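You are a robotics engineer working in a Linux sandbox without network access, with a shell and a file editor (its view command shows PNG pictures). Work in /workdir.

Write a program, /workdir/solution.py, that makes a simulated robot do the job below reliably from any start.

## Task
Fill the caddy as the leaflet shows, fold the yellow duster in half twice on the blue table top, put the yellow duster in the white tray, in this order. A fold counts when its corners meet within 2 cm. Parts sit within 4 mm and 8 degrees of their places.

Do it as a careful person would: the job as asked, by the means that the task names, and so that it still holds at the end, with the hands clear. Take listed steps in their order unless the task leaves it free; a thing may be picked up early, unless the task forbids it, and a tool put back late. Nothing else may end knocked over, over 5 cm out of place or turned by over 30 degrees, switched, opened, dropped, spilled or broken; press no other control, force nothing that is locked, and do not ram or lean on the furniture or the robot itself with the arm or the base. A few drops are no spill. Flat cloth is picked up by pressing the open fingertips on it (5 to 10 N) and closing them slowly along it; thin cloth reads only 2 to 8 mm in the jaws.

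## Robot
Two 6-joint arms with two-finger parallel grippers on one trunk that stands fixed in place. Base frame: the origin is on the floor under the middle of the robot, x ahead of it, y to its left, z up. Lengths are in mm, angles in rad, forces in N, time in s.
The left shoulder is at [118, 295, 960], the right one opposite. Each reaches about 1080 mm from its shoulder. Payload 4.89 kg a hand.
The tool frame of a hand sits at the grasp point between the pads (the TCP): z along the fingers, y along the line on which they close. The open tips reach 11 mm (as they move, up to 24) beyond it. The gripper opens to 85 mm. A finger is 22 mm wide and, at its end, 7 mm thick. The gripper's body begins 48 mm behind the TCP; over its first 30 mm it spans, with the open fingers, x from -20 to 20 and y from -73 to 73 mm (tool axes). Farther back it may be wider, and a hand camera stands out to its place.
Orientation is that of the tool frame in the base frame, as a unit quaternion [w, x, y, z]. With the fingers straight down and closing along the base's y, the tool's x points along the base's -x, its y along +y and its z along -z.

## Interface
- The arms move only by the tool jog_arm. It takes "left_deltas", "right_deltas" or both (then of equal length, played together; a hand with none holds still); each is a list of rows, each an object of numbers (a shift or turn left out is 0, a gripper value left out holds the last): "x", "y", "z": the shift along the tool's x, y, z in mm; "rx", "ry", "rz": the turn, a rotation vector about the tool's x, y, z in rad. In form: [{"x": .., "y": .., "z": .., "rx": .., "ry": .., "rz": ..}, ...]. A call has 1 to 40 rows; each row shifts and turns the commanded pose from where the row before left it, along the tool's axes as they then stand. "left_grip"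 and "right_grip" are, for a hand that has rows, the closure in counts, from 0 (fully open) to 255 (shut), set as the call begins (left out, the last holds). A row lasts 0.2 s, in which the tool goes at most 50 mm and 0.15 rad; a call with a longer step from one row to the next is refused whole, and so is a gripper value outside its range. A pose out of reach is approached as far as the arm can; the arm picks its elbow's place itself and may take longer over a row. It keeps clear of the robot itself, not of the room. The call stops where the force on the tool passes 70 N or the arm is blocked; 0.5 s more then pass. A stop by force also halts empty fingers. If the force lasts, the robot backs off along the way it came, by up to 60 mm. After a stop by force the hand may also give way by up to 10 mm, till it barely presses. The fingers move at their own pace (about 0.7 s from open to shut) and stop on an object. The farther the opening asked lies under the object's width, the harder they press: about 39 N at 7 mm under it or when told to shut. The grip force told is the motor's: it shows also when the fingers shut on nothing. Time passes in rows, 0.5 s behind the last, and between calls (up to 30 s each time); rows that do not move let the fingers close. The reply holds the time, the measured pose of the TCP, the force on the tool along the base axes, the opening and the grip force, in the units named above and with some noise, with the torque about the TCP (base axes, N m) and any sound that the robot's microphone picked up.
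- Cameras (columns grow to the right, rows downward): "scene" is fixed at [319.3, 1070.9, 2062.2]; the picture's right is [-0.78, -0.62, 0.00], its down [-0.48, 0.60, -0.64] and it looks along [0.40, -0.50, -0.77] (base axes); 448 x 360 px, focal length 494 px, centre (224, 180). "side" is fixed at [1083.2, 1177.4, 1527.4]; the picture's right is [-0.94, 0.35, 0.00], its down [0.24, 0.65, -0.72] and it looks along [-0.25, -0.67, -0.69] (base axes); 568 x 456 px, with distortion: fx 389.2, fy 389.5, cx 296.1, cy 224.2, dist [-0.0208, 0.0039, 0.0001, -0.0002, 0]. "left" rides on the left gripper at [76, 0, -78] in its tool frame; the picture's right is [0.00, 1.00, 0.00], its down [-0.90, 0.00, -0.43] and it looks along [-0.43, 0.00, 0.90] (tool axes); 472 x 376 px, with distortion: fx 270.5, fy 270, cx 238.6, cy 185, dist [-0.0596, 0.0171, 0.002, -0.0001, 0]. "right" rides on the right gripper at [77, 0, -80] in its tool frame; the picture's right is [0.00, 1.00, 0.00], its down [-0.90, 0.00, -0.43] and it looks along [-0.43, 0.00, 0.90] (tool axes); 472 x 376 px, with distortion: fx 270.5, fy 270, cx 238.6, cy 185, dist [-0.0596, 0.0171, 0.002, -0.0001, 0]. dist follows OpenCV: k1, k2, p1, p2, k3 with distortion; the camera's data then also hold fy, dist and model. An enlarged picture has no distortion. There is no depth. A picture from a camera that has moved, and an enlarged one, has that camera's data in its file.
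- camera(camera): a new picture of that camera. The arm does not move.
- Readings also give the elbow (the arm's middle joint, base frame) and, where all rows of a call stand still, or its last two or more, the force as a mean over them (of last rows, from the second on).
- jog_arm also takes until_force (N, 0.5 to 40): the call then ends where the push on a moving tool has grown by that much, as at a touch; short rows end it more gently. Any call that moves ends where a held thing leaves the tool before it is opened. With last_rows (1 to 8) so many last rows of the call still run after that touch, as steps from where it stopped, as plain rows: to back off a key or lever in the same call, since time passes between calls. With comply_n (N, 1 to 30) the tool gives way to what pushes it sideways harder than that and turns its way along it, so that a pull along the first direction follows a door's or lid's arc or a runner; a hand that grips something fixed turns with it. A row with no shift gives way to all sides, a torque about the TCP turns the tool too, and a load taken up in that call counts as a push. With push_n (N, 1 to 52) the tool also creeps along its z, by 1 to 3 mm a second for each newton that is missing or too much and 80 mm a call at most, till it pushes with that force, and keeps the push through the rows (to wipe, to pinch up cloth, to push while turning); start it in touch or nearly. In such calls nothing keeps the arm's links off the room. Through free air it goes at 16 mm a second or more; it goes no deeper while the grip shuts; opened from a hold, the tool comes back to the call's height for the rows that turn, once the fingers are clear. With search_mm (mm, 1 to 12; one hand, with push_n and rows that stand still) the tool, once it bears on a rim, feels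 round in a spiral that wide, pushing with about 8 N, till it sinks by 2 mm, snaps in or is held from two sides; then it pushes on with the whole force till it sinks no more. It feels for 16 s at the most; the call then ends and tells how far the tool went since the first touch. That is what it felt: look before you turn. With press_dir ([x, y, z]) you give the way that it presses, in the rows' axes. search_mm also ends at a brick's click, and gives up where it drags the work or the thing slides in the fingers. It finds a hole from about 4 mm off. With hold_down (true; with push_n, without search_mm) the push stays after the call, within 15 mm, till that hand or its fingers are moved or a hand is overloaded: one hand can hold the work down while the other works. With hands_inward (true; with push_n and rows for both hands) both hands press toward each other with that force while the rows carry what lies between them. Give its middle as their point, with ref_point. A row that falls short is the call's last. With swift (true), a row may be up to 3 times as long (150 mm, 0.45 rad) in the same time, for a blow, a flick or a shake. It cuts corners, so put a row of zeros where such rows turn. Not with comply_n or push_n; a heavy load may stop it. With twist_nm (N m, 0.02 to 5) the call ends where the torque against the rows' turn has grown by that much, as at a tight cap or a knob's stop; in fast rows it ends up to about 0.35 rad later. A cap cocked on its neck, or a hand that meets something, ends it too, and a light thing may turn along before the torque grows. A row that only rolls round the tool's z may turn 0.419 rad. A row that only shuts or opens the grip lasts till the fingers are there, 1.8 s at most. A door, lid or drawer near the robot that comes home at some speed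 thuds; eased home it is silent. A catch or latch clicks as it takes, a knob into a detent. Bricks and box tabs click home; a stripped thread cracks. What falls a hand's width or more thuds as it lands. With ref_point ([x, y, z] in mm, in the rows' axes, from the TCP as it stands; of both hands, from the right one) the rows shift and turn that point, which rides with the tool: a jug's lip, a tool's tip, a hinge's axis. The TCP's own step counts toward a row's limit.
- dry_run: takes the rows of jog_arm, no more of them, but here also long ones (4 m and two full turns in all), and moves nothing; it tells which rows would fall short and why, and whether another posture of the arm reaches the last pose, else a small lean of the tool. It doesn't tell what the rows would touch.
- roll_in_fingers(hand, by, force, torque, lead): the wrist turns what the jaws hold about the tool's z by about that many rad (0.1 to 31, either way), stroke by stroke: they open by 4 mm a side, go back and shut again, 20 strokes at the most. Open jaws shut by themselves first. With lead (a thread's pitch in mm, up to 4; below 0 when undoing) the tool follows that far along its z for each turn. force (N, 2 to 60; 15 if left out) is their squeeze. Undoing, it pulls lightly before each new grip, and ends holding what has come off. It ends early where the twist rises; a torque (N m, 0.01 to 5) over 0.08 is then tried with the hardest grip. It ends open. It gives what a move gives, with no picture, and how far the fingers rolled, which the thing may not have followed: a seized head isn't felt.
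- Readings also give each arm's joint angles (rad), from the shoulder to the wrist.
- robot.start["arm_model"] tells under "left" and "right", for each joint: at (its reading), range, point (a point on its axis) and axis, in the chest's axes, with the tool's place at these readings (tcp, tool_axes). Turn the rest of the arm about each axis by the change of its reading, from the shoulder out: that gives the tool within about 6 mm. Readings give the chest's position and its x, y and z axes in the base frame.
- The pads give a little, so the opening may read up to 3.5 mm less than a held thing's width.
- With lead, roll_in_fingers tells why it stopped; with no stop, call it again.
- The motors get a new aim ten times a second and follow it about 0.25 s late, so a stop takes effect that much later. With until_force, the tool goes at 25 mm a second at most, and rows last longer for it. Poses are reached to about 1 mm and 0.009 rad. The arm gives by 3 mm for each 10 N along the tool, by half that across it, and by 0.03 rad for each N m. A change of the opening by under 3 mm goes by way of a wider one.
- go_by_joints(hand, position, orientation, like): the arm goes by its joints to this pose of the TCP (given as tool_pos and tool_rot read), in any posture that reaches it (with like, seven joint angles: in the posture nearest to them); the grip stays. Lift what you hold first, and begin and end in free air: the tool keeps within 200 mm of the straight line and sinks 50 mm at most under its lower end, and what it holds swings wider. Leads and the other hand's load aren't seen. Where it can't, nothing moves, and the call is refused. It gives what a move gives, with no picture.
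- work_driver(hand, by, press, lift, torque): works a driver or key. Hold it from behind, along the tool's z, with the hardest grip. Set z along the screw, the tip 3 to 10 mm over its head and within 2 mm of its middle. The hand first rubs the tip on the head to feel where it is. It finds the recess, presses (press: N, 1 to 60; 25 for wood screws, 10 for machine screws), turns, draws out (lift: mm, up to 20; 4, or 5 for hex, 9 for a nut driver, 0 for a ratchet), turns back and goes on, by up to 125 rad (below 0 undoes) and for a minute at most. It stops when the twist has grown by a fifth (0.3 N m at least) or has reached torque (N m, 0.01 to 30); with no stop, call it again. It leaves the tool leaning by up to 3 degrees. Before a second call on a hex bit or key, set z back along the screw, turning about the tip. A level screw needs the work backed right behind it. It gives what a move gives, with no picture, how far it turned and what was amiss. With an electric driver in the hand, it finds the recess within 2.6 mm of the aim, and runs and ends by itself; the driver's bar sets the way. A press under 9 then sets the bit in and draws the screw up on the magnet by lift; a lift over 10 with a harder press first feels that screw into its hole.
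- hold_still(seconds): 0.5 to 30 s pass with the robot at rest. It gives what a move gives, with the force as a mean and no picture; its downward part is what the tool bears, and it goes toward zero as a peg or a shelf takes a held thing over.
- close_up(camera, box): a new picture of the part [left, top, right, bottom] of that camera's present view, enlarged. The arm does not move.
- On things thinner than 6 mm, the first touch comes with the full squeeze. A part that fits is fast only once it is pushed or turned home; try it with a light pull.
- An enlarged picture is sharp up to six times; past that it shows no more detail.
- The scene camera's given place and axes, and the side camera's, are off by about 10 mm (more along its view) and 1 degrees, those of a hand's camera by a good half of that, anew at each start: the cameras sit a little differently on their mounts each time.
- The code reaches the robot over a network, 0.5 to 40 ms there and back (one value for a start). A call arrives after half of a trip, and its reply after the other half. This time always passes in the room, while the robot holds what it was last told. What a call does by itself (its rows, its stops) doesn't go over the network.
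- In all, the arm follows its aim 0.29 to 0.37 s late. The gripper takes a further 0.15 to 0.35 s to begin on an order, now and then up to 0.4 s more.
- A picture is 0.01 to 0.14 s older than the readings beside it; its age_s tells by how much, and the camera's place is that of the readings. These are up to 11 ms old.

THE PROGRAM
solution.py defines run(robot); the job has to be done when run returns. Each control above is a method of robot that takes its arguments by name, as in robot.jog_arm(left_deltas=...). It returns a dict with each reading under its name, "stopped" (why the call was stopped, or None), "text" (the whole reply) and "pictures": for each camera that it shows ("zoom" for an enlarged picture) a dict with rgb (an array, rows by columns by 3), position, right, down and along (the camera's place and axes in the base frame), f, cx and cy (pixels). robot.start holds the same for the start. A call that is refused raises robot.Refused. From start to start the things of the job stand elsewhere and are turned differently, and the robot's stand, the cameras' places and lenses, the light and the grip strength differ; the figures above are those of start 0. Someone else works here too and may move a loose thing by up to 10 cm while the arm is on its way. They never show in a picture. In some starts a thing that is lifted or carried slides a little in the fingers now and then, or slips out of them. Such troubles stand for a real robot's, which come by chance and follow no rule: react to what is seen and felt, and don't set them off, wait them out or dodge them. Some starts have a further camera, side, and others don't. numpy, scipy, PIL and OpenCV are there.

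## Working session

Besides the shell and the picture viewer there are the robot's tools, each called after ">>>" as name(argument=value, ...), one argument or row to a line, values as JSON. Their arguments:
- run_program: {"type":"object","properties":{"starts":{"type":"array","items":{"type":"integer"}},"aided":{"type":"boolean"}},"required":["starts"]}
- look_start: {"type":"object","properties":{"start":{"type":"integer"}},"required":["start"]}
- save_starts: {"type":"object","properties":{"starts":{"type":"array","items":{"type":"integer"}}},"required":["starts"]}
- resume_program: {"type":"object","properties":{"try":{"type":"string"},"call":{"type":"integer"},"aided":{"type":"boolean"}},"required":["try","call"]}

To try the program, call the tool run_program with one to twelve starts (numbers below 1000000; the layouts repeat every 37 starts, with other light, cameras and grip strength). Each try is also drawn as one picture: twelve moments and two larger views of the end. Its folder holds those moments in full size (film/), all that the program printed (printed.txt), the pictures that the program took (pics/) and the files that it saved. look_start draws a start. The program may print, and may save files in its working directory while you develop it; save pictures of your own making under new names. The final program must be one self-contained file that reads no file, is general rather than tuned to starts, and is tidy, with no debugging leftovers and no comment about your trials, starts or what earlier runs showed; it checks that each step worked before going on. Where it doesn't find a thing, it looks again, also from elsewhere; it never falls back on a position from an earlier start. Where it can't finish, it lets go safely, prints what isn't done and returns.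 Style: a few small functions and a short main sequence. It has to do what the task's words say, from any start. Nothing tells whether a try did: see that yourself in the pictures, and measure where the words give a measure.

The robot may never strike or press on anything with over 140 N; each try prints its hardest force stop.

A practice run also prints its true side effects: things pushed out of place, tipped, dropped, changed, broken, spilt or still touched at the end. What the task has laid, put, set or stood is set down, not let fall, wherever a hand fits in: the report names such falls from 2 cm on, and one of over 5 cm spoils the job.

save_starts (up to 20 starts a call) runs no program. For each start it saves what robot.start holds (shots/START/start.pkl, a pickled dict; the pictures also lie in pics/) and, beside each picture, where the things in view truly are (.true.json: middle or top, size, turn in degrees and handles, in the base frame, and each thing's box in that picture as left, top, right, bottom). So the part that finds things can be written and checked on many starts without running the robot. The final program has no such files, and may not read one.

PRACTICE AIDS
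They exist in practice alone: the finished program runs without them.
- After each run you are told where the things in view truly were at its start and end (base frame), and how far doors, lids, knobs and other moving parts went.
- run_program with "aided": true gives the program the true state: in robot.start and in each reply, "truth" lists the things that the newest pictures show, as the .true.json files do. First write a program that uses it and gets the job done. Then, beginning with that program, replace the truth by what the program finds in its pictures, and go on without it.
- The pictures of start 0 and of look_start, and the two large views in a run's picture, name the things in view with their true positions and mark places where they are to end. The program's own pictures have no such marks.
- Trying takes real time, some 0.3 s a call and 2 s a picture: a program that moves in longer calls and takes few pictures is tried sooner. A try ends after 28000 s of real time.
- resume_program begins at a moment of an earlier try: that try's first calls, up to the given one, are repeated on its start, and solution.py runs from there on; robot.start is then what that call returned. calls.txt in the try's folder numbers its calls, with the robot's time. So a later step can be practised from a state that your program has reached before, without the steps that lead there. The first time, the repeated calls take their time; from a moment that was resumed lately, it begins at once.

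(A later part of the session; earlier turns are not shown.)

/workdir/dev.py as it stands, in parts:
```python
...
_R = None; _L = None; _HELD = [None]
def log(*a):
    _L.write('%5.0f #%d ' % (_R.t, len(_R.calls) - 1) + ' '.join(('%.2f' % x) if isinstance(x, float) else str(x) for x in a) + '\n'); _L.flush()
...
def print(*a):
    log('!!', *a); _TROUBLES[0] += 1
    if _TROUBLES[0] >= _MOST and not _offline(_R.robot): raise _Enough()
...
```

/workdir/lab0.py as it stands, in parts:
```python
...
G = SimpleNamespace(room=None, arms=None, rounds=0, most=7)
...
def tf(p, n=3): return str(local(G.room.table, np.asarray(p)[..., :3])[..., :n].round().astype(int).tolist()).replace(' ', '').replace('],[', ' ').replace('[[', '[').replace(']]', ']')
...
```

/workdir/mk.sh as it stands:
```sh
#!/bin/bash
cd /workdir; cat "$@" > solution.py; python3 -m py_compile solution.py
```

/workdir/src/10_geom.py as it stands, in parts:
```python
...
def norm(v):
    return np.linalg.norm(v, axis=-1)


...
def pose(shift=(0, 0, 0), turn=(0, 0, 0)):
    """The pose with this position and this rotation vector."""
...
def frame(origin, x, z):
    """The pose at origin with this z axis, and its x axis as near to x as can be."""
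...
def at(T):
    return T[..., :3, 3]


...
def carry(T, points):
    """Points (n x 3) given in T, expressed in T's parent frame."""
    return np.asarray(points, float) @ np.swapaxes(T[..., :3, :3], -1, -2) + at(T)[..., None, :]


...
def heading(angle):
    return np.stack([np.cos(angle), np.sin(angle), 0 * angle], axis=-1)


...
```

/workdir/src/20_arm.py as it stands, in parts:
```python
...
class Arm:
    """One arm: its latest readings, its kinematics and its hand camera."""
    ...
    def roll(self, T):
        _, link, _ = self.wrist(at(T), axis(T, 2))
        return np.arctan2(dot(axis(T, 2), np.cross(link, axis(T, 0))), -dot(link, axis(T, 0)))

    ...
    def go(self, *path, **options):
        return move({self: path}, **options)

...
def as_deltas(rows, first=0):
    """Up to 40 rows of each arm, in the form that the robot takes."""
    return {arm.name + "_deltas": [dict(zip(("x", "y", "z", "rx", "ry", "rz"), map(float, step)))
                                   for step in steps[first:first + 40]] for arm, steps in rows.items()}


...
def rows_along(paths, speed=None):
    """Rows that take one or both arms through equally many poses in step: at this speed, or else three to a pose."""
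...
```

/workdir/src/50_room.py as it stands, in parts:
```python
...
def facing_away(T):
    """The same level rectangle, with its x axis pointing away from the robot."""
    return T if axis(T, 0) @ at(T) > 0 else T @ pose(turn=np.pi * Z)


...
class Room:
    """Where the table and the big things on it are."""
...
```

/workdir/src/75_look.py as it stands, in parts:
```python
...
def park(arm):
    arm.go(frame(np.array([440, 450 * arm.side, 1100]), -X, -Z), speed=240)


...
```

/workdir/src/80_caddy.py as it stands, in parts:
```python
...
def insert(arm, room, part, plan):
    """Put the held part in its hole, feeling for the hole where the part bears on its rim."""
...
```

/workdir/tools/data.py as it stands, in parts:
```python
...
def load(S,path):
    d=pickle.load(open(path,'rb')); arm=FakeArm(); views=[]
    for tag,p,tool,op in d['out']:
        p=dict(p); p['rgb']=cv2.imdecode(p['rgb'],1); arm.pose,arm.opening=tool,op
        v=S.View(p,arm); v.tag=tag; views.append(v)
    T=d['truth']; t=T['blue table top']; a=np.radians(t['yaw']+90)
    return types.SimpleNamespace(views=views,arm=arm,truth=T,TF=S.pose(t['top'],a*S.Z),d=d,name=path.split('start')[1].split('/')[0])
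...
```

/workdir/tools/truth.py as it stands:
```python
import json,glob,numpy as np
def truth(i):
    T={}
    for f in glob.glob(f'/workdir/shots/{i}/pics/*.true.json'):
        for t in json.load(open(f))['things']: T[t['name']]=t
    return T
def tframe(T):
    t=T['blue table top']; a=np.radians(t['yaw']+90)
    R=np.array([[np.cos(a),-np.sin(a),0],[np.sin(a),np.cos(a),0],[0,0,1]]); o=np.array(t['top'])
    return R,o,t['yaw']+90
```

>>> run_program(
  starts=[15,7,10,17,6,28,4,12],
  aided=true,
)

```text
start 15: the program ran to its end; ended at 11 s after 42 calls; force stops 0; side effects: none; picture: runs/039_start15/film.png
truly, at the start (base frame, mm): cleaner bottle middle [593.0, 442.0, 779.0], turned -50.0 degrees; oil bottle middle [611.0, 381.0, 779.0], turned -110.0 degrees; graphite tube middle [730.0, 525.0, 794.0], turned -90.0 degrees; wheel gauge middle [678.0, 523.0, 766.0], turned 179.0 degrees; grease pot middle [706.0, 424.0, 766.0], turned 86.0 degrees; abrasive block middle [617.0, 504.0, 765.0], turned -155.0 degrees; wheel brush middle [604.0, 748.0, 758.0], turned -70.0 degrees; yellow duster middle [723.0, 195.0, 758.0], its own corners [[765.0, 220.0, 741.0], [810.0, 153.0, 763.0], [641.0, 191.0, 741.0], [654.0, 284.0, 741.0]], 23% lying open; blue table top top [880.0, 250.0, 740.0], turned -90.0 degrees; white tray inside top [815.0, -98.0, 744.0], turned -80.0 degrees; white tray middle [815.0, -98.0, 751.0], turned -80.0 degrees; small parts board middle [765.0, 520.0, 744.0], turned -90.0 degrees
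truly, at the end (base frame, mm): cleaner bottle middle [593.0, 442.0, 779.0], turned -50.0 degrees; oil bottle middle [611.0, 381.0, 779.0], turned -110.0 degrees; graphite tube middle [730.0, 525.0, 794.0], turned -90.0 degrees; wheel gauge middle [678.0, 523.0, 766.0], turned 179.0 degrees; grease pot middle [706.0, 424.0, 766.0], turned 86.0 degrees; abrasive block middle [617.0, 504.0, 765.0], turned -155.0 degrees; wheel brush middle [604.0, 748.0, 758.0], turned -70.0 degrees; yellow duster middle [723.0, 195.0, 758.0], its own corners [[765.0, 220.0, 741.0], [810.0, 153.0, 763.0], [641.0, 191.0, 741.0], [654.0, 284.0, 741.0]], 23% lying open; blue table top top [880.0, 250.0, 740.0], turned -90.0 degrees; white tray inside top [815.0, -98.0, 744.0], turned -80.0 degrees; white tray middle [815.0, -98.0, 751.0], turned -80.0 degrees

start 7: the program ran to its end; ended at 24 s after 18 calls; force stops 0; side effects: none; picture: runs/039_start7/film.png
truly, at the start (base frame, mm): cleaner bottle middle [730.0, 492.0, 788.0], turned -90.0 degrees; oil bottle middle [720.0, 360.0, 788.0], turned -25.0 degrees; graphite tube middle [730.0, 425.0, 794.0], turned -90.0 degrees; wheel gauge middle [587.0, 400.0, 751.0], turned 139.0 degrees; grease pot middle [815.0, 203.0, 757.0], turned 7.0 degrees; abrasive block middle [730.0, 200.0, 756.0], turned -85.0 degrees; wheel brush middle [661.0, 404.0, 767.0], turned -16.0 degrees; yellow duster middle [723.0, 95.0, 758.0], its own corners [[765.0, 120.0, 741.0], [810.0, 53.0, 763.0], [641.0, 91.0, 741.0], [654.0, 184.0, 741.0]], 23% lying open; blue table top top [880.0, 150.0, 740.0], turned -90.0 degrees; white tray inside top [770.0, -251.0, 744.0], turned -94.0 degrees; small parts board middle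 [765.0, 420.0, 744.0], turned -90.0 degrees; white tray middle [770.0, -251.0, 751.0], turned -94.0 degrees; track care caddy middle [848.0, 420.0, 760.0], turned -90.0 degrees
truly, at the end (base frame, mm): cleaner bottle middle [730.0, 492.0, 788.0], turned -90.0 degrees; oil bottle middle [720.0, 360.0, 788.0], turned -25.0 degrees; graphite tube middle [730.0, 425.0, 794.0], turned -90.0 degrees; wheel gauge middle [587.0, 400.0, 751.0], turned 139.0 degrees; grease pot middle [815.0, 203.0, 757.0], turned 7.0 degrees; abrasive block middle [730.0, 200.0, 756.0], turned -85.0 degrees; wheel brush middle [661.0, 404.0, 767.0], turned -16.0 degrees; yellow duster middle [723.0, 95.0, 758.0], its own corners [[765.0, 120.0, 741.0], [810.0, 53.0, 763.0], [641.0, 91.0, 741.0], [654.0, 184.0, 741.0]], 23% lying open; blue table top top [880.0, 150.0, 740.0], turned -90.0 degrees; white tray inside top [770.0, -251.0, 744.0], turned -94.0 degrees; small parts board middle [765.0, 420.0, 744.0], turned -90.0 degrees; track care caddy middle [848.0, 420.0, 760.0], turned -90.0 degrees

start 10: the program ran to its end; ended at 11 s after 42 calls; force stops 0; side effects: none; picture: runs/039_start10/film.png
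truly, at the start (base frame, mm): cleaner bottle middle [730.0, 592.0, 788.0], turned -90.0 degrees; oil bottle middle [680.0, 435.0, 788.0], turned -23.0 degrees; graphite tube middle [730.0, 525.0, 794.0], turned -90.0 degrees; wheel gauge middle [650.0, 600.0, 766.0], turned -90.0 degrees; grease pot middle [743.0, 311.0, 757.0], turned -134.0 degrees; abrasive block middle [614.0, 362.0, 756.0], turned 76.0 degrees; wheel brush middle [617.0, 460.0, 767.0], turned 89.0 degrees; yellow duster middle [723.0, 195.0, 758.0], its own corners [[765.0, 220.0, 741.0], [810.0, 153.0, 763.0], [641.0, 191.0, 741.0], [654.0, 284.0, 741.0]], 23% lying open; blue table top top [880.0, 250.0, 740.0], turned -90.0 degrees; white tray inside top [829.0, -156.0, 744.0], turned -83.0 degrees
truly, at the end (base frame, mm): cleaner bottle middle [730.0, 592.0, 788.0], turned -90.0 degrees; oil bottle middle [680.0, 435.0, 788.0], turned -23.0 degrees; graphite tube middle [730.0, 525.0, 794.0], turned -90.0 degrees; wheel gauge middle [650.0, 600.0, 766.0], turned -90.0 degrees; grease pot middle [743.0, 311.0, 757.0], turned -134.0 degrees; abrasive block middle [614.0, 362.0, 756.0], turned 76.0 degrees; wheel brush middle [617.0, 460.0, 767.0], turned 89.0 degrees; yellow duster middle [723.0, 195.0, 758.0], its own corners [[765.0, 220.0, 741.0], [810.0, 153.0, 763.0], [641.0, 191.0, 741.0], [654.0, 284.0, 741.0]], 23% lying open; blue table top top [880.0, 250.0, 740.0], turned -90.0 degrees; white tray inside top [829.0, -156.0, 744.0], turned -83.0 degrees

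start 17: the program ran to its end; ended at 22 s after 52 calls; force stops 0; side effects: none; picture: runs/039_start17/film.png
truly, at the start (base frame, mm): cleaner bottle middle [726.0, -237.0, 788.0], turned -160.0 degrees; oil bottle middle [655.0, -151.0, 752.0], turned 45.0 degrees; graphite tube middle [817.0, -215.0, 794.0], turned -135.0 degrees; wheel gauge middle [822.0, -261.0, 766.0], turned 83.0 degrees; grease pot middle [761.0, -304.0, 766.0], turned 12.0 degrees; abrasive block middle [614.0, -270.0, 756.0], turned 98.0 degrees; wheel brush middle [725.0, -129.0, 764.0], turned 136.0 degrees; yellow duster middle [579.0, -444.0, 758.0], its own corners [[626.0, -456.0, 741.0], [610.0, -535.0, 763.0], [518.0, -388.0, 741.0], [592.0, -332.0, 741.0]], 23% lying open; blue table top top [729.0, -516.0, 740.0], turned -135.0 degrees; white tray inside top [361.0, -677.0, 744.0], turned -129.0 degrees; white tray middle [361.0, -677.0, 751.0], turned -129.0 degrees
truly, at the end (base frame, mm): cleaner bottle middle [726.0, -237.0, 788.0], turned -160.0 degrees; oil bottle middle [655.0, -151.0, 752.0], turned 45.0 degrees; graphite tube middle [817.0, -215.0, 794.0], turned -135.0 degrees; wheel gauge middle [822.0, -261.0, 766.0], turned 83.0 degrees; grease pot middle [761.0, -304.0, 766.0], turned 12.0 degrees; abrasive block middle [614.0, -270.0, 756.0], turned 98.0 degrees; wheel brush middle [725.0, -129.0, 764.0], turned 136.0 degrees; yellow duster middle [579.0, -444.0, 758.0], its own corners [[626.0, -456.0, 741.0], [610.0, -535.0, 763.0], [518.0, -388.0, 741.0], [592.0, -332.0, 741.0]], 23% lying open; blue table top top [729.0, -516.0, 740.0], turned -135.0 degrees; white tray inside top [361.0, -677.0, 744.0], turned -129.0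 degrees; small parts board middle [838.0, -244.0, 744.0], turned -135.0 degrees; track care caddy middle [897.0, -302.0, 760.0], turned -135.0 degrees; white tray middle [361.0, -677.0, 751.0], turned -129.0 degrees

start 6: the program ran to its end; ended at 23 s after 46 calls; force stops 0; side effects: none; picture: runs/039_start6/film.png
truly, at the start (base frame, mm): cleaner bottle middle [900.0, -203.0, 788.0], turned -135.0 degrees; oil bottle middle [791.0, -444.0, 779.0], turned 134.0 degrees; graphite tube middle [852.0, -251.0, 794.0], turned -135.0 degrees; wheel gauge middle [679.0, -229.0, 751.0], turned -119.0 degrees; grease pot middle [821.0, -313.0, 766.0], turned 53.0 degrees; abrasive block middle [791.0, -185.0, 765.0], turned -135.0 degrees; wheel brush middle [755.0, -232.0, 767.0], turned 135.0 degrees; yellow duster middle [614.0, -480.0, 758.0], its own corners [[661.0, -491.0, 741.0], [646.0, -570.0, 763.0], [553.0, -424.0, 741.0], [628.0, -368.0, 741.0]], 23% lying open; blue table top top [764.0, -551.0, 740.0], turned -135.0 degrees; white tray inside top [416.0, -746.0, 744.0], turned -168.0 degrees; white tray middle [416.0, -746.0, 751.0], turned -168.0 degrees; model shunter middle [633.0, 654.0, 794.0], turned -45.0 degrees; open wagon middle [763.0, 524.0, 785.0], turned -45.0 degrees
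truly, at the end (base frame, mm): cleaner bottle middle [900.0, -203.0, 788.0], turned -135.0 degrees; oil bottle middle [791.0, -444.0, 779.0], turned 134.0 degrees; graphite tube middle [852.0, -251.0, 794.0], turned -135.0 degrees; wheel gauge middle [679.0, -229.0, 751.0], turned -119.0 degrees; grease pot middle [821.0, -313.0, 766.0], turned 53.0 degrees; abrasive block middle [791.0, -185.0, 765.0], turned -135.0 degrees; wheel brush middle [755.0, -232.0, 767.0], turned 135.0 degrees; yellow duster middle [614.0, -480.0, 758.0], its own corners [[661.0, -491.0, 741.0], [646.0, -570.0, 763.0], [553.0, -424.0, 741.0], [628.0, -368.0, 741.0]], 23% lying open; blue table top top [764.0, -551.0, 740.0], turned -135.0 degrees; white tray inside top [416.0, -746.0, 744.0], turned -168.0 degrees; small parts board middle [873.0, -279.0, 744.0], turned -135.0 degrees; track care caddy middle [932.0, -338.0, 760.0], turned -135.0 degrees; model shunter middle [633.0, 654.0, 794.0], turned -45.0 degrees; green t-shirt middle [862.0, -692.0, 775.0], its own corners (two of the hem, then the upper outer ends) [[808.0, -632.0, 742.0], [875.0, -672.0, 741.0], [804.0, -773.0, 741.0], [871.0, -597.0, 743.0]], the middle of its top edge [890.0, -794.0, 742.0], 18% lying open

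start 28: the program ran to its end; ended at 23 s after 50 calls; force stops 0; side effects: none; picture: runs/039_start28/film.png
truly, at the start (base frame, mm): cleaner bottle middle [899.0, -133.0, 788.0], turned -135.0 degrees; oil bottle middle [721.0, -155.0, 788.0], turned -78.0 degrees; graphite tube middle [852.0, -180.0, 794.0], turned -135.0 degrees; wheel gauge middle [659.0, -189.0, 757.0], turned 5.0 degrees; grease pot middle [822.0, -239.0, 766.0], turned 89.0 degrees; abrasive block middle [791.0, -114.0, 765.0], turned -135.0 degrees; wheel brush middle [763.0, -298.0, 748.0], turned 154.0 degrees; yellow duster middle [614.0, -409.0, 758.0], its own corners [[661.0, -421.0, 741.0], [646.0, -499.0, 763.0], [553.0, -353.0, 741.0], [628.0, -297.0, 741.0]], 23% lying open; blue table top top [764.0, -481.0, 740.0], turned -135.0 degrees; white tray inside top [435.0, -663.0, 744.0], turned -148.0 degrees; white tray middle [435.0, -663.0, 751.0], turned -148.0 degrees
truly, at the end (base frame, mm): cleaner bottle middle [899.0, -133.0, 788.0], turned -135.0 degrees; oil bottle middle [721.0, -155.0, 788.0], turned -78.0 degrees; graphite tube middle [852.0, -180.0, 794.0], turned -135.0 degrees; wheel gauge middle [659.0, -189.0, 757.0], turned 5.0 degrees; grease pot middle [822.0, -239.0, 766.0], turned 89.0 degrees; abrasive block middle [791.0, -114.0, 765.0], turned -135.0 degrees; wheel brush middle [763.0, -298.0, 748.0], turned 154.0 degrees; yellow duster middle [614.0, -409.0, 758.0], its own corners [[661.0, -421.0, 741.0], [646.0, -499.0, 763.0], [553.0, -353.0, 741.0], [628.0, -297.0, 741.0]], 23% lying open; blue table top top [764.0, -481.0, 740.0], turned -135.0 degrees; white tray inside top [435.0, -663.0, 744.0], turned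 -148.0 degrees; small parts board middle [873.0, -208.0, 744.0], turned -135.0 degrees; track care caddy middle [932.0, -267.0, 760.0], turned -135.0 degrees; white tray middle [435.0, -663.0, 751.0], turned -148.0 degrees; green t-shirt middle [862.0, -621.0, 775.0], its own corners (two of the hem, then the upper outer ends) [[808.0, -561.0, 742.0], [875.0, -602.0, 741.0], [804.0, -702.0, 741.0], [871.0, -527.0, 743.0]], the middle of its top edge [890.0, -723.0, 742.0], 18% lying open

start 4: the program ran to its end; ended at 23 s after 45 calls; force stops 0; side effects: none; picture: runs/039_start4/film.png
truly, at the start (base frame, mm): cleaner bottle middle [829.0, -203.0, 788.0], turned -135.0 degrees; oil bottle middle [666.0, -340.0, 779.0], turned -28.0 degrees; graphite tube middle [781.0, -251.0, 794.0], turned -135.0 degrees; wheel gauge middle [689.0, -267.0, 766.0], turned 101.0 degrees; grease pot middle [731.0, -324.0, 766.0], turned 30.0 degrees; abrasive block middle [690.0, -208.0, 765.0], turned -123.0 degrees; wheel brush middle [586.0, -367.0, 758.0], turned 179.0 degrees; yellow duster middle [544.0, -480.0, 758.0], its own corners [[591.0, -491.0, 741.0], [575.0, -570.0, 763.0], [487.0, -424.0, 741.0], [556.0, -366.0, 741.0]], 23% lying open; blue table top top [693.0, -551.0, 740.0], turned -135.0 degrees; white tray inside top [307.0, -776.0, 744.0], turned -153.0 degrees; white tray middle [307.0, -776.0, 751.0], turned -153.0 degrees; green t-shirt middle [791.0, -692.0, 775.0], its own corners (two of the hem, then the upper outer ends) [[738.0, -632.0, 742.0], [804.0, -672.0, 741.0], [734.0, -773.0, 741.0], [800.0, -597.0, 743.0]], the middle of its top edge [820.0, -794.0, 742.0], 18% lying open; track rubber middle [749.0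, 269.0, 760.0], turned -30.0 degrees
truly, at the end (base frame, mm): cleaner bottle middle [829.0, -203.0, 788.0], turned -135.0 degrees; oil bottle middle [666.0, -340.0, 779.0], turned -28.0 degrees; graphite tube middle [781.0, -251.0, 794.0], turned -135.0 degrees; wheel gauge middle [689.0, -267.0, 766.0], turned 101.0 degrees; grease pot middle [731.0, -324.0, 766.0], turned 30.0 degrees; abrasive block middle [690.0, -208.0, 765.0], turned -123.0 degrees; wheel brush middle [586.0, -367.0, 758.0], turned 179.0 degrees; yellow duster middle [544.0, -480.0, 758.0], its own corners [[591.0, -491.0, 741.0], [575.0, -570.0, 763.0], [487.0, -424.0, 741.0], [556.0, -366.0, 741.0]], 23% lying open; blue table top top [693.0, -551.0, 740.0], turned -135.0 degrees; white tray inside top [307.0, -776.0, 744.0], turned -153.0 degrees; small parts board middle [803.0, -279.0, 744.0], turned -135.0 degrees; track care caddy middle [861.0, -338.0, 760.0], turned -135.0 degrees

start 12: the program ran to its end; ended at 23 s after 45 calls; force stops 0; side effects: none; picture: runs/039_start12/film.png
truly, at the start (base frame, mm): cleaner bottle middle [829.0, -203.0, 788.0], turned -135.0 degrees; oil bottle middle [613.0, -336.0, 779.0], turned -123.0 degrees; graphite tube middle [781.0, -251.0, 794.0], turned -135.0 degrees; wheel gauge middle [709.0, -254.0, 766.0], turned 164.0 degrees; grease pot middle [671.0, -184.0, 763.0], turned -140.0 degrees; abrasive block middle [685.0, -370.0, 750.0], turned 168.0 degrees; wheel brush middle [541.0, -330.0, 758.0], turned 31.0 degrees; yellow duster middle [543.0, -480.0, 758.0], its own corners [[591.0, -491.0, 741.0], [575.0, -570.0, 763.0], [483.0, -424.0, 741.0], [557.0, -368.0, 741.0]], 23% lying open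; blue table top top [693.0, -551.0, 740.0], turned -135.0 degrees; white tray inside top [419.0, -744.0, 744.0], turned -127.0 degrees; white tray middle [419.0, -744.0, 751.0], turned -127.0 degrees; green t-shirt middle [791.0, -692.0, 775.0], its own corners (two of the hem, then the upper outer ends) [[738.0, -632.0, 742.0], [804.0, -672.0, 741.0], [734.0, -773.0, 741.0], [800.0, -597.0, 743.0]], the middle of its top edge [820.0, -794.0, 742.0], 18% lying open
truly, at the end (base frame, mm): cleaner bottle middle [829.0, -203.0, 788.0], turned -135.0 degrees; oil bottle middle [613.0, -336.0, 779.0], turned -123.0 degrees; graphite tube middle [781.0, -251.0, 794.0], turned -135.0 degrees; wheel gauge middle [709.0, -254.0, 766.0], turned 164.0 degrees; grease pot middle [671.0, -184.0, 763.0], turned -140.0 degrees; abrasive block middle [685.0, -370.0, 750.0], turned 168.0 degrees; wheel brush middle [541.0, -330.0, 758.0], turned 31.0 degrees; yellow duster middle [543.0, -480.0, 758.0], its own corners [[591.0, -491.0, 741.0], [575.0, -570.0, 763.0], [483.0, -424.0, 741.0], [557.0, -368.0, 741.0]], 23% lying open; blue table top top [693.0, -551.0, 740.0], turned -135.0 degrees; white tray inside top [419.0, -744.0, 744.0], turned -127.0 degrees; small parts board middle [803.0, -279.0, 744.0], turned -135.0 degrees; white tray middle [419.0, -744.0, 751.0], turned -127.0 degrees; track care caddy middle [861.0, -338.0, 760.0], turned -135.0 degrees
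```

```bash
cd /workdir; for s in 15 7 10 17 6 28; do echo "== $s"; grep -v moved runs/039_start$s/log.txt | uniq -f2 -c | cut -c1-170; done; python3 - <<'EOF'
import pickle
f=open('/workdir/runs/039_start15/rec.pkl','rb'); n=0
while True:
    try: name,k,r=pickle.load(f)
    except Exception: break
    if name=='dry_run' and n<1: print(r); n+=1
EOF
```

```text
== 15
     36     6 #3  dry run says no
      1     6 #40 stand [63.5  0.   0.   0.   0.  19.9] pitch 0.15 rolls [-0.9 -1.3 -1.4 -1.4 -1.  -1.  -1.1]
      1    10 #41 0 3.9s [ 0.2 -1.9  2.3 -0.2  0.   0.1] [-0.6 -0.1  1. ] [ 0.5  0.2  0.   2.3  3.   2.  -0.8]
      1    11 #42 Traceback (most recent call last):
      1   File "solution.py", line 1887, in run
      2     try: _run(_R)
      1   File "solution.py", line 1979, in _run
      1     t0 = _R.t; arm.go(T, opening=FULLY_OPEN if k == 0 else None, **(dict(speed=60, until_force=8) if k in (2, 3) else {}))
      1                ~~~~~~^^^^^^^^^^^^^^^^^^^^^^^^^^^^^^^^^^^^^^^^^^^^^^^^^^^^^^^^^^^^^^^^^^^^^^^^^^^^^^^^^^^^^^^^^^^^^^^^^^^^^
      1   File "solution.py", line 213, in go
      1     return move({self: path}, **options)
      1   File "solution.py", line 266, in move
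      1     raise Trouble("a move fell short")
      1 <run_path>.Trouble: a move fell short
      1 
      1    11 #42 end, cpu 1.40
== 7
      4     6 #3  dry run says no
      1     6 #8 stand [68.9  0.   0.   0.   0.  -9.9] pitch 0.45 rolls [-1.4 -1.5 -1.5 -1.5 -1.5 -1.5 -1.5]
      1    10 #9 0 4.2s [ 0.3 -1.2  0.   0.3  0.1  0.2] [ 0.   0.7 -0.6] [ 0.4  0.2  0.   2.4  3.3  1.7 -1.4]
      1    12 #10 1 1.9s [ 1.  -0.1 -0.7 -0.2  0.2 -0.2] [-0.2 -0.6  0.6] [ 0.4  1.2  0.   2.4  4.7  1.8 -1.5]
      1    16 #11 2 3.5s [-1.4  0.1  0.2 -0.3 -0.3 -0. ] [-0.3  0.5  0.4] [ 0.4  1.1  0.   2.2  4.5  1.8 -1.5]
      1    17 #12 3 1.1s [-0.4 -0.2  1.   0.   0.3  0.1] [ 0.1  0.9 -0.5] [ 0.4  1.1  0.   2.3  4.5  1.7 -1.5]
      1    19 #15 [-0.9 -0.3  0.1] 0.20
      1    20 #16 4 1.3s [ 0.3  1.2  0.9  0.2 -0.2  0.1] [ 0.  -0.2  0.6] [ 0.4  0.8  0.   2.3  4.1  1.7 -1.5]
      1    22 #17 5 1.7s [-1.1  0.3  0.3 -0.   0.2 -0.3] [ 0.3 -0.6 -1.3] [ 0.3  0.4  0.   2.   2.9  1.6 -1.5]
      1    24 #18 6 1.7s [ 1.1  0.3  0.7 -0.1 -0.1  0.2] [-1.1 -0.2 -0.3] [ 0.3  0.4  0.   1.4  1.8  1.6 -1.5]
      1    24 #18 end, cpu 1.18
== 10
     36     6 #3  dry run says no
      1     6 #40 stand [63.5  0.   0.   0.   0.  19.9] pitch 0.15 rolls [-0.9 -1.3 -1.4 -1.4 -1.  -1.  -1.1]
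      1    10 #41 0 3.8s [ 0.8  0.2  2.  -0.  -0.1  0.3] [ 0.  -0.7  0.5] [ 0.5  0.2  0.   2.3  3.   2.1 -0.8]
      1    11 #42 Traceback (most recent call last):
      1   File "solution.py", line 1887, in run
      2     try: _run(_R)
      1   File "solution.py", line 1979, in _run
      1     t0 = _R.t; arm.go(T, opening=FULLY_OPEN if k == 0 else None, **(dict(speed=60, until_force=8) if k in (2, 3) else {}))
      1                ~~~~~~^^^^^^^^^^^^^^^^^^^^^^^^^^^^^^^^^^^^^^^^^^^^^^^^^^^^^^^^^^^^^^^^^^^^^^^^^^^^^^^^^^^^^^^^^^^^^^^^^^^^^
      1   File "solution.py", line 213, in go
      1     return move({self: path}, **options)
      1   File "solution.py", line 266, in move
      1     raise Trouble("a move fell short")
      1 <run_path>.Trouble: a move fell short
      1 
      1    11 #42 end, cpu 1.42
== 17
     38     6 #3  dry run says no
      1     6 #42 stand [68.9  0.   0.   0.   0.  -9.9] pitch 0.45 rolls [ 0.2 -0.1  0.3  0.3  0.3  0.6  0.8]
      1    10 #43 0 4.0s [-0.7  0.3  0.9  0.3 -0.1  0. ] [-0.1  0.3  0.8] [ 0.5  0.1  0.   2.3  2.5  2.2 -0.2]
      1    11 #44 1 1.8s [-0.2 -0.  -1.6 -0.1  0.1 -0.3] [ 0.7 -0.1 -0.3] [0.7 0.8 0.  2.3 3.  2.7 0.1]
      1    15 #45 2 3.4s [-0.3  0.2  0.6 -0.1 -0.3  0.4] [-1.1 -0.4 -1.2] [ 0.5  0.9  0.   2.3  3.4  2.7 -0.2]
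      1    16 #46 3 1.0s [-0.4 -0.1  0.6  0.   0.1 -0.2] [ 0.2 -0.8 -0.7] [ 0.5  0.9  0.   2.3  3.4  2.7 -0.2]
      1    18 #49 [0.6 0.1 0. ] 0.00
      1    19 #50 4 1.2s [ 0.5  0.7 -0.9 -0.1  0.1 -0.2] [ 0.1 -1.  -0.6] [ 0.4  0.6  0.   2.4  3.3  2.5 -0.3]
      1    21 #51 5 1.6s [ 0.5 -0.5  1.2  0.1 -0.1  0.2] [-0.8  0.4 -0.8] [ 0.1  0.1  0.   2.3  2.7  2.  -0.6]
      1    22 #52 6 1.6s [ 0.1 -0.6  0.1 -0.1  0.1 -0.3] [ 0.5 -1.1 -0.4] [-0.2  0.   0.   1.9  1.9  1.6 -0.8]
      1    22 #52 end, cpu 1.17
== 6
     32     4 #3  dry run says no
      1     4 #36 stand [72. 40.  0.  0.  0.  0.] pitch 0.15 rolls [-2.6 -2.2 -2.  -2.  -2.4 -2.3 -2.2]
      1     9 #37 0 4.6s [-0.6  2.3  1.1  0.2 -0.2  0. ] [ 0.   0.  -0.1] [0.3 0.2 0.  2.3 2.8 2.2 2.6]
      1    12 #38 1 3.2s [-0.3 -1.2  0.4 -0.  -0.  -0.2] [ 0.5  0.3 -0.8] [0.6 1.3 0.  2.1 4.2 2.9 2.3]
      1    15 #39 2 3.4s [ 0.6 -0.3 -0.3  0.   0.2  0.3] [-0.5 -0.5  0.2] [0.4 1.3 0.  2.  4.5 2.8 2. ]
      1    16 #40 3 1.1s [-0.1  0.1  0.  -0.2  0.  -0.2] [-0.2  0.2  0.7] [0.4 1.3 0.  2.  4.4 2.8 2. ]
      1    18 #43 [-0.6 -1.2  0.2] 0.00
      1    20 #44 4 1.8s [-0.3 -0.6  0.4  0.1  0.3  0.1] [-0.3  0.1  0.3] [0.3 0.7 0.  2.3 3.7 2.4 2.4]
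      1    22 #45 5 1.6s [-0.7  1.5  0.5 -0.2 -0.2  0. ] [ 1.  -0.1  0.5] [0.  0.2 0.  2.2 2.7 1.9 2.3]
      1    23 #46 6 1.6s [-1.1 -0.6 -0.8  0.  -0.1 -0.1] [-0.8 -0.2 -0.1] [-0.2  0.2  0.   1.7  1.9  1.6  2.2]
      1    23 #46 end, cpu 1.38
== 28
     36     6 #3  dry run says no
      1     6 #40 stand [72. -0.  0.  0.  0.  0.] pitch 0.45 rolls [-2.7 -2.9 -2.5 -2.5 -2.6 -2.4 -2.2]
      1    10 #41 0 4.3s [-0.6 -0.6 -0.2  0.3 -0.3  0. ] [ 0.3 -0.4 -0.4] [0.5 0.1 0.  2.3 2.7 2.2 2.7]
      1    12 #42 1 1.9s [-0.4 -0.1  0.9 -0.2  0.4  0. ] [-0.2 -0.2  0. ] [0.7 0.9 0.  2.3 3.4 2.7 2.9]
      1    16 #43 2 3.4s [ 0.2  0.1 -0.1  0.2 -0.2  0.1] [0.1 0.1 0.4] [0.5 1.  0.  2.2 3.8 2.6 2.5]
      1    17 #44 3 1.1s [-0.1 -0.5  0.1  0.2 -0.2  0.1] [-1.3 -0.5  0.4] [0.5 1.  0.  2.3 3.8 2.6 2.5]
      1    18 #47 [-0.4 -0.2 -0.4] 0.00
      1    20 #48 4 1.3s [ 0.3  0.3 -0.8  0.   0.2  0.2] [ 0.3  0.7 -0.6] [0.4 0.7 0.  2.3 3.5 2.5 2.6]
      1    21 #49 5 1.7s [-0.8  0.6  1.  -0.1  0.1  0. ] [ 0.  -0.2  0.2] [0.1 0.2 0.  2.2 2.7 1.9 2.4]
      1    23 #50 6 1.6s [ 0.2 -2.1 -0.9 -0.2 -0.3  0. ] [0.5 0.2 0.2] [-0.1  0.1  0.   1.8  1.9  1.6  2.2]
      1    23 #50 end, cpu 1.41
{'stopped': None, 'text': '', 'left hand would fall short': "row 5, 6, 7, 8, 9, 10, 11, 12 (row 5: the arm would meet the robot's body; short by 16.0 mm and 0.07 rad; another posture of the arm reaches the last pose)", 'truth': [{'name': 'cleaner bottle', 'centre': [593.0, 442.0, 779.0], 'yaw': -50.0, 'tilt': 0}, {'name': 'oil bottle', 'centre': [611.0, 381.0, 779.0], 'yaw': -110.0, 'tilt': 0}, {'name': 'graphite tube', 'centre': [730.0, 525.0, 794.0], 'yaw': -90.0, 'tilt': 0}, {'name': 'wheel gauge', 'centre': [678.0, 523.0, 766.0], 'yaw': 179.0, 'tilt': 0}, {'name': 'grease pot', 'centre': [706.0, 424.0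, 766.0], 'yaw': 86.0, 'tilt': 0}, {'name': 'abrasive block', 'centre': [617.0, 504.0, 765.0], 'yaw': -155.0, 'tilt': 0}, {'name': 'wheel brush', 'centre': [604.0, 748.0, 758.0], 'yaw': -70.0, 'tilt': 0}, {'name': 'yellow duster', 'centre': [723.0, 195.0, 758.0], 'own_corners': [[765.0, 220.0, 741.0], [810.0, 153.0, 763.0], [641.0, 191.0, 741.0], [654.0, 284.0, 741.0]], 'lies_open': 0.23, 'top_z': 797.0}, {'name': 'blue table top', 'top': [880.0, 250.0, 740.0], 'yaw': -90.0}, {'name': 'white tray inside', 'top': [815.0, -98.0, 744.0], 'yaw': -80.0}], 'pictures': {}}
```

```bash
cd /workdir; cat > exp.py <<'EOF'

_MOST = 4
def _run(robot):
    readings = dict(robot.start); arms = [Arm(robot, name, readings) for name in ("left", "right")]
    t = _R.truth['blue table top']; room = Room(facing_away(pose(t['top'], np.radians(t['yaw'] + 90) * Z)))
    arms = sorted(arms, key=lambda a: norm(a.shoulder - at(room.table))); G.room = room
    room.bay = room.table @ pose((-310, -32, 0)); log('table', t['top'], 'shoulders', tf([a.shoulder for a in arms]))
    for arm in arms[:1 + (arms[0].side > 0)]:
        park(arms[arm is arms[0]])
        arm.go(frame(carry(room.bay, [(0, 0, 200)])[0], -X, -Z), speed=240)
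        for pitch in (0.05, 0.4, 0.75):
            s = ''
            for y in (-70, 0, 70):
                for turn in np.radians(np.arange(-45, 46, 15)):
                    inward = room.bay[:3, :3] @ heading(turn); ok = 0
                    for margin in (0, 30):
                        tip = carry(room.bay, [(-12 - margin, y, 0)])[0]
                        p = np.array([1.2, (1.2 + pitch) / 2, pitch])[:, None]
                        paths = [frame(tip + np.outer((100, 20, -8), Z), flip * np.cross(Z, inward), np.cos(p) * inward - np.sin(p) * Z) @ pose(-24 * Z) for flip in (1, -1)]
                        path = min(paths, key=lambda q: np.abs(arm.roll(q)).max())
                        r = robot.dry_run(**as_deltas(rows_along({arm: path})))['text']
                        if 'fall short' in r: break
                        ok += 1
                    s += ('b' if 'body' in r else '.', 'o', 'O')[ok]
                s += ' '
            log(arm.name, pitch, s)
EOF
./mk.sh src/[0-9]*.py dev.py lab0.py exp.py; python3 - <<'EOF'
import sys; sys.path.insert(0,'/workdir/tools')
from truth import truth
import collections
d=collections.defaultdict(list)
for i in range(37): d[tuple(truth(i)['blue table top']['top'][:2])].append(i)
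for k,v in d.items(): print(k,v)
EOF
```

```text
(930.0, 200.0) [0, 23, 24, 26, 35]
(729.0, -516.0) [1, 11, 16, 17, 30]
(693.0, -551.0) [2, 4, 9, 12, 18, 27]
(880.0, 150.0) [3, 7, 13, 14, 19, 25, 29, 31, 32, 33, 34, 36]
(764.0, -481.0) [5, 8, 28]
(764.0, -551.0) [6]
(880.0, 250.0) [10, 15]
(930.0, 250.0) [20, 21]
(980.0, 200.0) [22]
```

>>> run_program(
  starts=[15,7,0,17,28,4],
  aided=true,
)

```text
start 15: the program ran to its end; ended at 14 s after 223 calls; force stops 0; side effects: none; picture: runs/040_start15/film.png
truly, at the start (base frame, mm): cleaner bottle middle [593.0, 442.0, 779.0], turned -50.0 degrees; oil bottle middle [611.0, 381.0, 779.0], turned -110.0 degrees; graphite tube middle [730.0, 525.0, 794.0], turned -90.0 degrees; wheel gauge middle [678.0, 523.0, 766.0], turned 179.0 degrees; grease pot middle [706.0, 424.0, 766.0], turned 86.0 degrees; abrasive block middle [617.0, 504.0, 765.0], turned -155.0 degrees; wheel brush middle [604.0, 748.0, 758.0], turned -70.0 degrees; yellow duster middle [723.0, 195.0, 758.0], its own corners [[765.0, 220.0, 741.0], [810.0, 153.0, 763.0], [641.0, 191.0, 741.0], [654.0, 284.0, 741.0]], 23% lying open; blue table top top [880.0, 250.0, 740.0], turned -90.0 degrees; white tray inside top [815.0, -98.0, 744.0], turned -80.0 degrees; white tray middle [815.0, -98.0, 751.0], turned -80.0 degrees; small parts board middle [765.0, 520.0, 744.0], turned -90.0 degrees
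truly, at the end (base frame, mm): cleaner bottle middle [593.0, 442.0, 779.0], turned -50.0 degrees; oil bottle middle [611.0, 381.0, 779.0], turned -110.0 degrees; graphite tube middle [730.0, 525.0, 794.0], turned -90.0 degrees; wheel gauge middle [678.0, 523.0, 766.0], turned 179.0 degrees; grease pot middle [706.0, 424.0, 766.0], turned 86.0 degrees; abrasive block middle [617.0, 504.0, 765.0], turned -155.0 degrees; wheel brush middle [604.0, 748.0, 758.0], turned -70.0 degrees; yellow duster middle [723.0, 195.0, 758.0], its own corners [[765.0, 220.0, 741.0], [810.0, 153.0, 763.0], [641.0, 191.0, 741.0], [654.0, 284.0, 741.0]], 23% lying open; blue table top top [880.0, 250.0, 740.0], turned -90.0 degrees; white tray inside top [815.0, -98.0, 744.0], turned -80.0 degrees; small parts board middle [765.0, 520.0, 744.0], turned -90.0 degrees; track care caddy middle [848.0, 520.0, 760.0], turned -90.0 degrees; white tray middle [815.0, -98.0, 751.0], turned -80.0 degrees

start 7: the program ran to its end; ended at 15 s after 231 calls; force stops 0; side effects: none; picture: runs/040_start7/film.png
truly, at the start (base frame, mm): cleaner bottle middle [730.0, 492.0, 788.0], turned -90.0 degrees; oil bottle middle [720.0, 360.0, 788.0], turned -25.0 degrees; graphite tube middle [730.0, 425.0, 794.0], turned -90.0 degrees; wheel gauge middle [587.0, 400.0, 751.0], turned 139.0 degrees; grease pot middle [815.0, 203.0, 757.0], turned 7.0 degrees; abrasive block middle [730.0, 200.0, 756.0], turned -85.0 degrees; wheel brush middle [661.0, 404.0, 767.0], turned -16.0 degrees; yellow duster middle [723.0, 95.0, 758.0], its own corners [[765.0, 120.0, 741.0], [810.0, 53.0, 763.0], [641.0, 91.0, 741.0], [654.0, 184.0, 741.0]], 23% lying open; blue table top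 top [880.0, 150.0, 740.0], turned -90.0 degrees; white tray inside top [770.0, -251.0, 744.0], turned -94.0 degrees; small parts board middle [765.0, 420.0, 744.0], turned -90.0 degrees; white tray middle [770.0, -251.0, 751.0], turned -94.0 degrees; track care caddy middle [848.0, 420.0, 760.0], turned -90.0 degrees
truly, at the end (base frame, mm): cleaner bottle middle [730.0, 492.0, 788.0], turned -90.0 degrees; oil bottle middle [720.0, 360.0, 788.0], turned -25.0 degrees; graphite tube middle [730.0, 425.0, 794.0], turned -90.0 degrees; wheel gauge middle [587.0, 400.0, 751.0], turned 139.0 degrees; grease pot middle [815.0, 203.0, 757.0], turned 7.0 degrees; abrasive block middle [730.0, 200.0, 756.0], turned -85.0 degrees; wheel brush middle [661.0, 404.0, 767.0], turned -16.0 degrees; yellow duster middle [723.0, 95.0, 758.0], its own corners [[765.0, 120.0, 741.0], [810.0, 53.0, 763.0], [641.0, 91.0, 741.0], [654.0, 184.0, 741.0]], 23% lying open; blue table top top [880.0, 150.0, 740.0], turned -90.0 degrees; white tray inside top [770.0, -251.0, 744.0], turned -94.0 degrees; small parts board middle [765.0, 420.0, 744.0], turned -90.0 degrees; track care caddy middle [848.0, 420.0, 760.0], turned -90.0 degrees

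start 0: the program ran to its end; ended at 19 s after 233 calls; force stops 0; side effects: none; picture: runs/040_start0/film.png
truly, at the start (base frame, mm): cleaner bottle middle [780.0, 542.0, 788.0], turned -90.0 degrees; oil bottle middle [880.0, 246.0, 779.0], turned -74.0 degrees; graphite tube middle [780.0, 475.0, 794.0], turned -90.0 degrees; wheel gauge middle [716.0, 219.0, 757.0], turned 149.0 degrees; grease pot middle [739.0, 411.0, 766.0], turned -6.0 degrees; abrasive block middle [634.0, 414.0, 750.0], turned -63.0 degrees; wheel brush middle [688.0, 327.0, 748.0], turned -131.0 degrees; yellow duster middle [770.0, 147.0, 759.0], its own corners [[815.0, 170.0, 741.0], [859.0, 103.0, 763.0], [701.0, 148.0, 741.0], [686.0, 237.0, 753.0]], 24% lying open; blue table top top [930.0, 200.0, 740.0], turned -90.0 degrees; white tray inside top [827.0, -183.0, 744.0], turned -120.0 degrees
truly, at the end (base frame, mm): cleaner bottle middle [780.0, 542.0, 788.0], turned -90.0 degrees; oil bottle middle [880.0, 246.0, 779.0], turned -74.0 degrees; graphite tube middle [780.0, 475.0, 794.0], turned -90.0 degrees; wheel gauge middle [716.0, 219.0, 757.0], turned 149.0 degrees; grease pot middle [739.0, 411.0, 766.0], turned -6.0 degrees; abrasive block middle [634.0, 414.0, 750.0], turned -63.0 degrees; wheel brush middle [688.0, 327.0, 748.0], turned -131.0 degrees; yellow duster middle [770.0, 147.0, 759.0], its own corners [[815.0, 170.0, 741.0], [859.0, 103.0, 763.0], [701.0, 148.0, 741.0], [686.0, 237.0, 753.0]], 24% lying open; blue table top top [930.0, 200.0, 740.0], turned -90.0 degrees; white tray inside top [827.0, -183.0, 744.0], turned -120.0 degrees; small parts board middle [815.0, 470.0, 744.0], turned -90.0 degrees

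start 17: the program ran to its end; ended at 6 s after 94 calls; force stops 0; side effects: none; picture: runs/040_start17/film.png
truly, at the start (base frame, mm): cleaner bottle middle [726.0, -237.0, 788.0], turned -160.0 degrees; oil bottle middle [655.0, -151.0, 752.0], turned 45.0 degrees; graphite tube middle [817.0, -215.0, 794.0], turned -135.0 degrees; wheel gauge middle [822.0, -261.0, 766.0], turned 83.0 degrees; grease pot middle [761.0, -304.0, 766.0], turned 12.0 degrees; abrasive block middle [614.0, -270.0, 756.0], turned 98.0 degrees; wheel brush middle [725.0, -129.0, 764.0], turned 136.0 degrees; yellow duster middle [579.0, -444.0, 758.0], its own corners [[626.0, -456.0, 741.0], [610.0, -535.0, 763.0], [518.0, -388.0, 741.0], [592.0, -332.0, 741.0]], 23% lying open; blue table top top [729.0, -516.0, 740.0], turned -135.0 degrees; white tray inside top [361.0, -677.0, 744.0], turned -129.0 degrees; white tray middle [361.0, -677.0, 751.0], turned -129.0 degrees
truly, at the end (base frame, mm): cleaner bottle middle [726.0, -237.0, 788.0], turned -160.0 degrees; oil bottle middle [655.0, -151.0, 752.0], turned 45.0 degrees; graphite tube middle [817.0, -215.0, 794.0], turned -135.0 degrees; wheel gauge middle [822.0, -261.0, 766.0], turned 83.0 degrees; grease pot middle [761.0, -304.0, 766.0], turned 12.0 degrees; abrasive block middle [614.0, -270.0, 756.0], turned 98.0 degrees; wheel brush middle [725.0, -129.0, 764.0], turned 136.0 degrees; yellow duster middle [579.0, -444.0, 758.0], its own corners [[626.0, -456.0, 741.0], [610.0, -535.0, 763.0], [518.0, -388.0, 741.0], [592.0, -332.0, 741.0]], 23% lying open; blue table top top [729.0, -516.0, 740.0], turned -135.0 degrees; white tray inside top [361.0, -677.0, 744.0], turned -129.0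 degrees; small parts board middle [838.0, -244.0, 744.0], turned -135.0 degrees; white tray middle [361.0, -677.0, 751.0], turned -129.0 degrees; track care caddy middle [897.0, -302.0, 760.0], turned -135.0 degrees

start 28: the program ran to its end; ended at 6 s after 100 calls; force stops 0; side effects: none; picture: runs/040_start28/film.png
truly, at the start (base frame, mm): cleaner bottle middle [899.0, -133.0, 788.0], turned -135.0 degrees; oil bottle middle [721.0, -155.0, 788.0], turned -78.0 degrees; graphite tube middle [852.0, -180.0, 794.0], turned -135.0 degrees; wheel gauge middle [659.0, -189.0, 757.0], turned 5.0 degrees; grease pot middle [822.0, -239.0, 766.0], turned 89.0 degrees; abrasive block middle [791.0, -114.0, 765.0], turned -135.0 degrees; wheel brush middle [763.0, -298.0, 748.0], turned 154.0 degrees; yellow duster middle [614.0, -409.0, 758.0], its own corners [[661.0, -421.0, 741.0], [646.0, -499.0, 763.0], [553.0, -353.0, 741.0], [628.0, -297.0, 741.0]], 23% lying open; blue table top top [764.0, -481.0, 740.0], turned -135.0 degrees; white tray inside top [435.0, -663.0, 744.0], turned -148.0 degrees; white tray middle [435.0, -663.0, 751.0], turned -148.0 degrees
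truly, at the end (base frame, mm): cleaner bottle middle [899.0, -133.0, 788.0], turned -135.0 degrees; oil bottle middle [721.0, -155.0, 788.0], turned -78.0 degrees; graphite tube middle [852.0, -180.0, 794.0], turned -135.0 degrees; wheel gauge middle [659.0, -189.0, 757.0], turned 5.0 degrees; grease pot middle [822.0, -239.0, 766.0], turned 89.0 degrees; abrasive block middle [791.0, -114.0, 765.0], turned -135.0 degrees; wheel brush middle [763.0, -298.0, 748.0], turned 154.0 degrees; yellow duster middle [614.0, -409.0, 758.0], its own corners [[661.0, -421.0, 741.0], [646.0, -499.0, 763.0], [553.0, -353.0, 741.0], [628.0, -297.0, 741.0]], 23% lying open; blue table top top [764.0, -481.0, 740.0], turned -135.0 degrees; white tray inside top [435.0, -663.0, 744.0], turned -148.0 degrees; small parts board middle [873.0, -208.0, 744.0], turned -135.0 degrees; white tray middle [435.0, -663.0, 751.0], turned -148.0 degrees; track care caddy middle [932.0, -267.0, 760.0], turned -135.0 degrees

start 4: the program ran to its end; ended at 6 s after 86 calls; force stops 0; side effects: none; picture: runs/040_start4/film.png
truly, at the start (base frame, mm): cleaner bottle middle [829.0, -203.0, 788.0], turned -135.0 degrees; oil bottle middle [666.0, -340.0, 779.0], turned -28.0 degrees; graphite tube middle [781.0, -251.0, 794.0], turned -135.0 degrees; wheel gauge middle [689.0, -267.0, 766.0], turned 101.0 degrees; grease pot middle [731.0, -324.0, 766.0], turned 30.0 degrees; abrasive block middle [690.0, -208.0, 765.0], turned -123.0 degrees; wheel brush middle [586.0, -367.0, 758.0], turned 179.0 degrees; yellow duster middle [544.0, -480.0, 758.0], its own corners [[591.0, -491.0, 741.0], [575.0, -570.0, 763.0], [487.0, -424.0, 741.0], [556.0, -366.0,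 741.0]], 23% lying open; blue table top top [693.0, -551.0, 740.0], turned -135.0 degrees; white tray inside top [307.0, -776.0, 744.0], turned -153.0 degrees; white tray middle [307.0, -776.0, 751.0], turned -153.0 degrees; green t-shirt middle [791.0, -692.0, 775.0], its own corners (two of the hem, then the upper outer ends) [[738.0, -632.0, 742.0], [804.0, -672.0, 741.0], [734.0, -773.0, 741.0], [800.0, -597.0, 743.0]], the middle of its top edge [820.0, -794.0, 742.0], 18% lying open; track rubber middle [749.0, 269.0, 760.0], turned -30.0 degrees
truly, at the end (base frame, mm): cleaner bottle middle [829.0, -203.0, 788.0], turned -135.0 degrees; oil bottle middle [666.0, -340.0, 779.0], turned -28.0 degrees; graphite tube middle [781.0, -251.0, 794.0], turned -135.0 degrees; wheel gauge middle [689.0, -267.0, 766.0], turned 101.0 degrees; grease pot middle [731.0, -324.0, 766.0], turned 30.0 degrees; abrasive block middle [690.0, -208.0, 765.0], turned -123.0 degrees; wheel brush middle [586.0, -367.0, 758.0], turned 179.0 degrees; yellow duster middle [544.0, -480.0, 758.0], its own corners [[591.0, -491.0, 741.0], [575.0, -570.0, 763.0], [487.0, -424.0, 741.0], [556.0, -366.0, 741.0]], 23% lying open; blue table top top [693.0, -551.0, 740.0], turned -135.0 degrees; white tray inside top [307.0, -776.0, 744.0], turned -153.0 degrees; small parts board middle [803.0, -279.0, 744.0], turned -135.0 degrees; track care caddy middle [861.0, -338.0, 760.0], turned -135.0 degrees
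```

```bash
cd /workdir; for s in 15 7 0 17 28 4; do echo "== $s"; grep -v moved runs/040_start$s/log.txt | cut -c1-170; done
```

```text
== 15
    0 #0 table [880.0, 250.0, 740.0] shoulders [-820,170,220 -820,-670,220]
    5 #27 left 0.05 ....Ob. .....ob o....ob 
    5 #67 left 0.40 OOOOOOO OOoOOOO oo..OOO 
    5 #109 left 0.75 OOOOOOO OOOOOOO OOOOOOO 
   12 #144 right 0.05 b.bOOOO b.bOOOO ..bOOOO 
   12 #182 right 0.40 bOOOOOO bOOOOOO ..OOOOO 
   12 #223 right 0.75 OOOOOOO OOOOOOO .oOOOOO 
   12 #223 end, cpu 1.77
== 7
    0 #0 table [880.0, 150.0, 740.0] shoulders [-820,270,220 -820,-570,220]
    6 #28 left 0.05 ...OObb ....Ob. ....oo. 
    6 #70 left 0.40 OOOOOOO OOOOOOO OOoOOOO 
    6 #112 left 0.75 OOOOOOO OOOOOOO OOOOOOO 
   13 #148 right 0.05 b.OOOOO b.bOOOO b.bOOOO 
   13 #189 right 0.40 OOOOOOO oOOOOOO bOOOOOO 
   13 #231 right 0.75 OOOOOOO OOOOOOO OOOOOOO 
   13 #231 end, cpu 1.83
== 0
    0 #0 table [930.0, 200.0, 740.0] shoulders [-870,220,220 -870,-620,220]
    6 #30 left 0.05 o..OOb. ....OOb o....Ob 
    6 #72 left 0.40 OOOOOOO OOOOOOO OOOOOOO 
    6 #114 left 0.75 OOOOOOO OOOOOOO OOOOOOO 
   15 #150 right 0.05 b.OOOOO b.bOOOO b.bOOOO 
   15 #191 right 0.40 OOOOOOO oOOOOOO bOOOOOO 
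   15 #233 right 0.75 OOOOOOO OOOOOOO OOOOOOO 
   15 #233 end, cpu 1.84
== 17
    0 #0 table [729.0, -516.0, 740.0] shoulders [-541,-405,220 -1135,189,220]
    5 #25 right 0.05 bbbbbbb bb.bbbb Obbbo.. 
    5 #56 right 0.40 boObbbb ObOobbb ObOOOO. 
    5 #94 right 0.75 OOOObbb OOOOOOb OOOOOOO 
    5 #94 end, cpu 1.14
== 28
    0 #0 table [764.0, -481.0, 740.0] shoulders [-541,-455,220 -1135,139,220]
    5 #26 right 0.05 bb.bbbb Obbb... ObbbO.. 
    5 #60 right 0.40 ObObbbb ObOOOo. ObOOOOO 
    5 #100 right 0.75 OOOOObb OOOOOOO OOOOOOO 
    5 #100 end, cpu 1.16
== 4
    0 #0 table [693.0, -551.0, 740.0] shoulders [-540,-355,220 -1134,239,220]
    5 #23 right 0.05 bbbbbbb bb.bbbb bb.b.bb 
    5 #51 right 0.40 bObbbbb boObbbb ObOOobb 
    5 #86 right 0.75 OOObbbb OOOOobb OOOOOOb 
    5 #86 end, cpu 1.11
```

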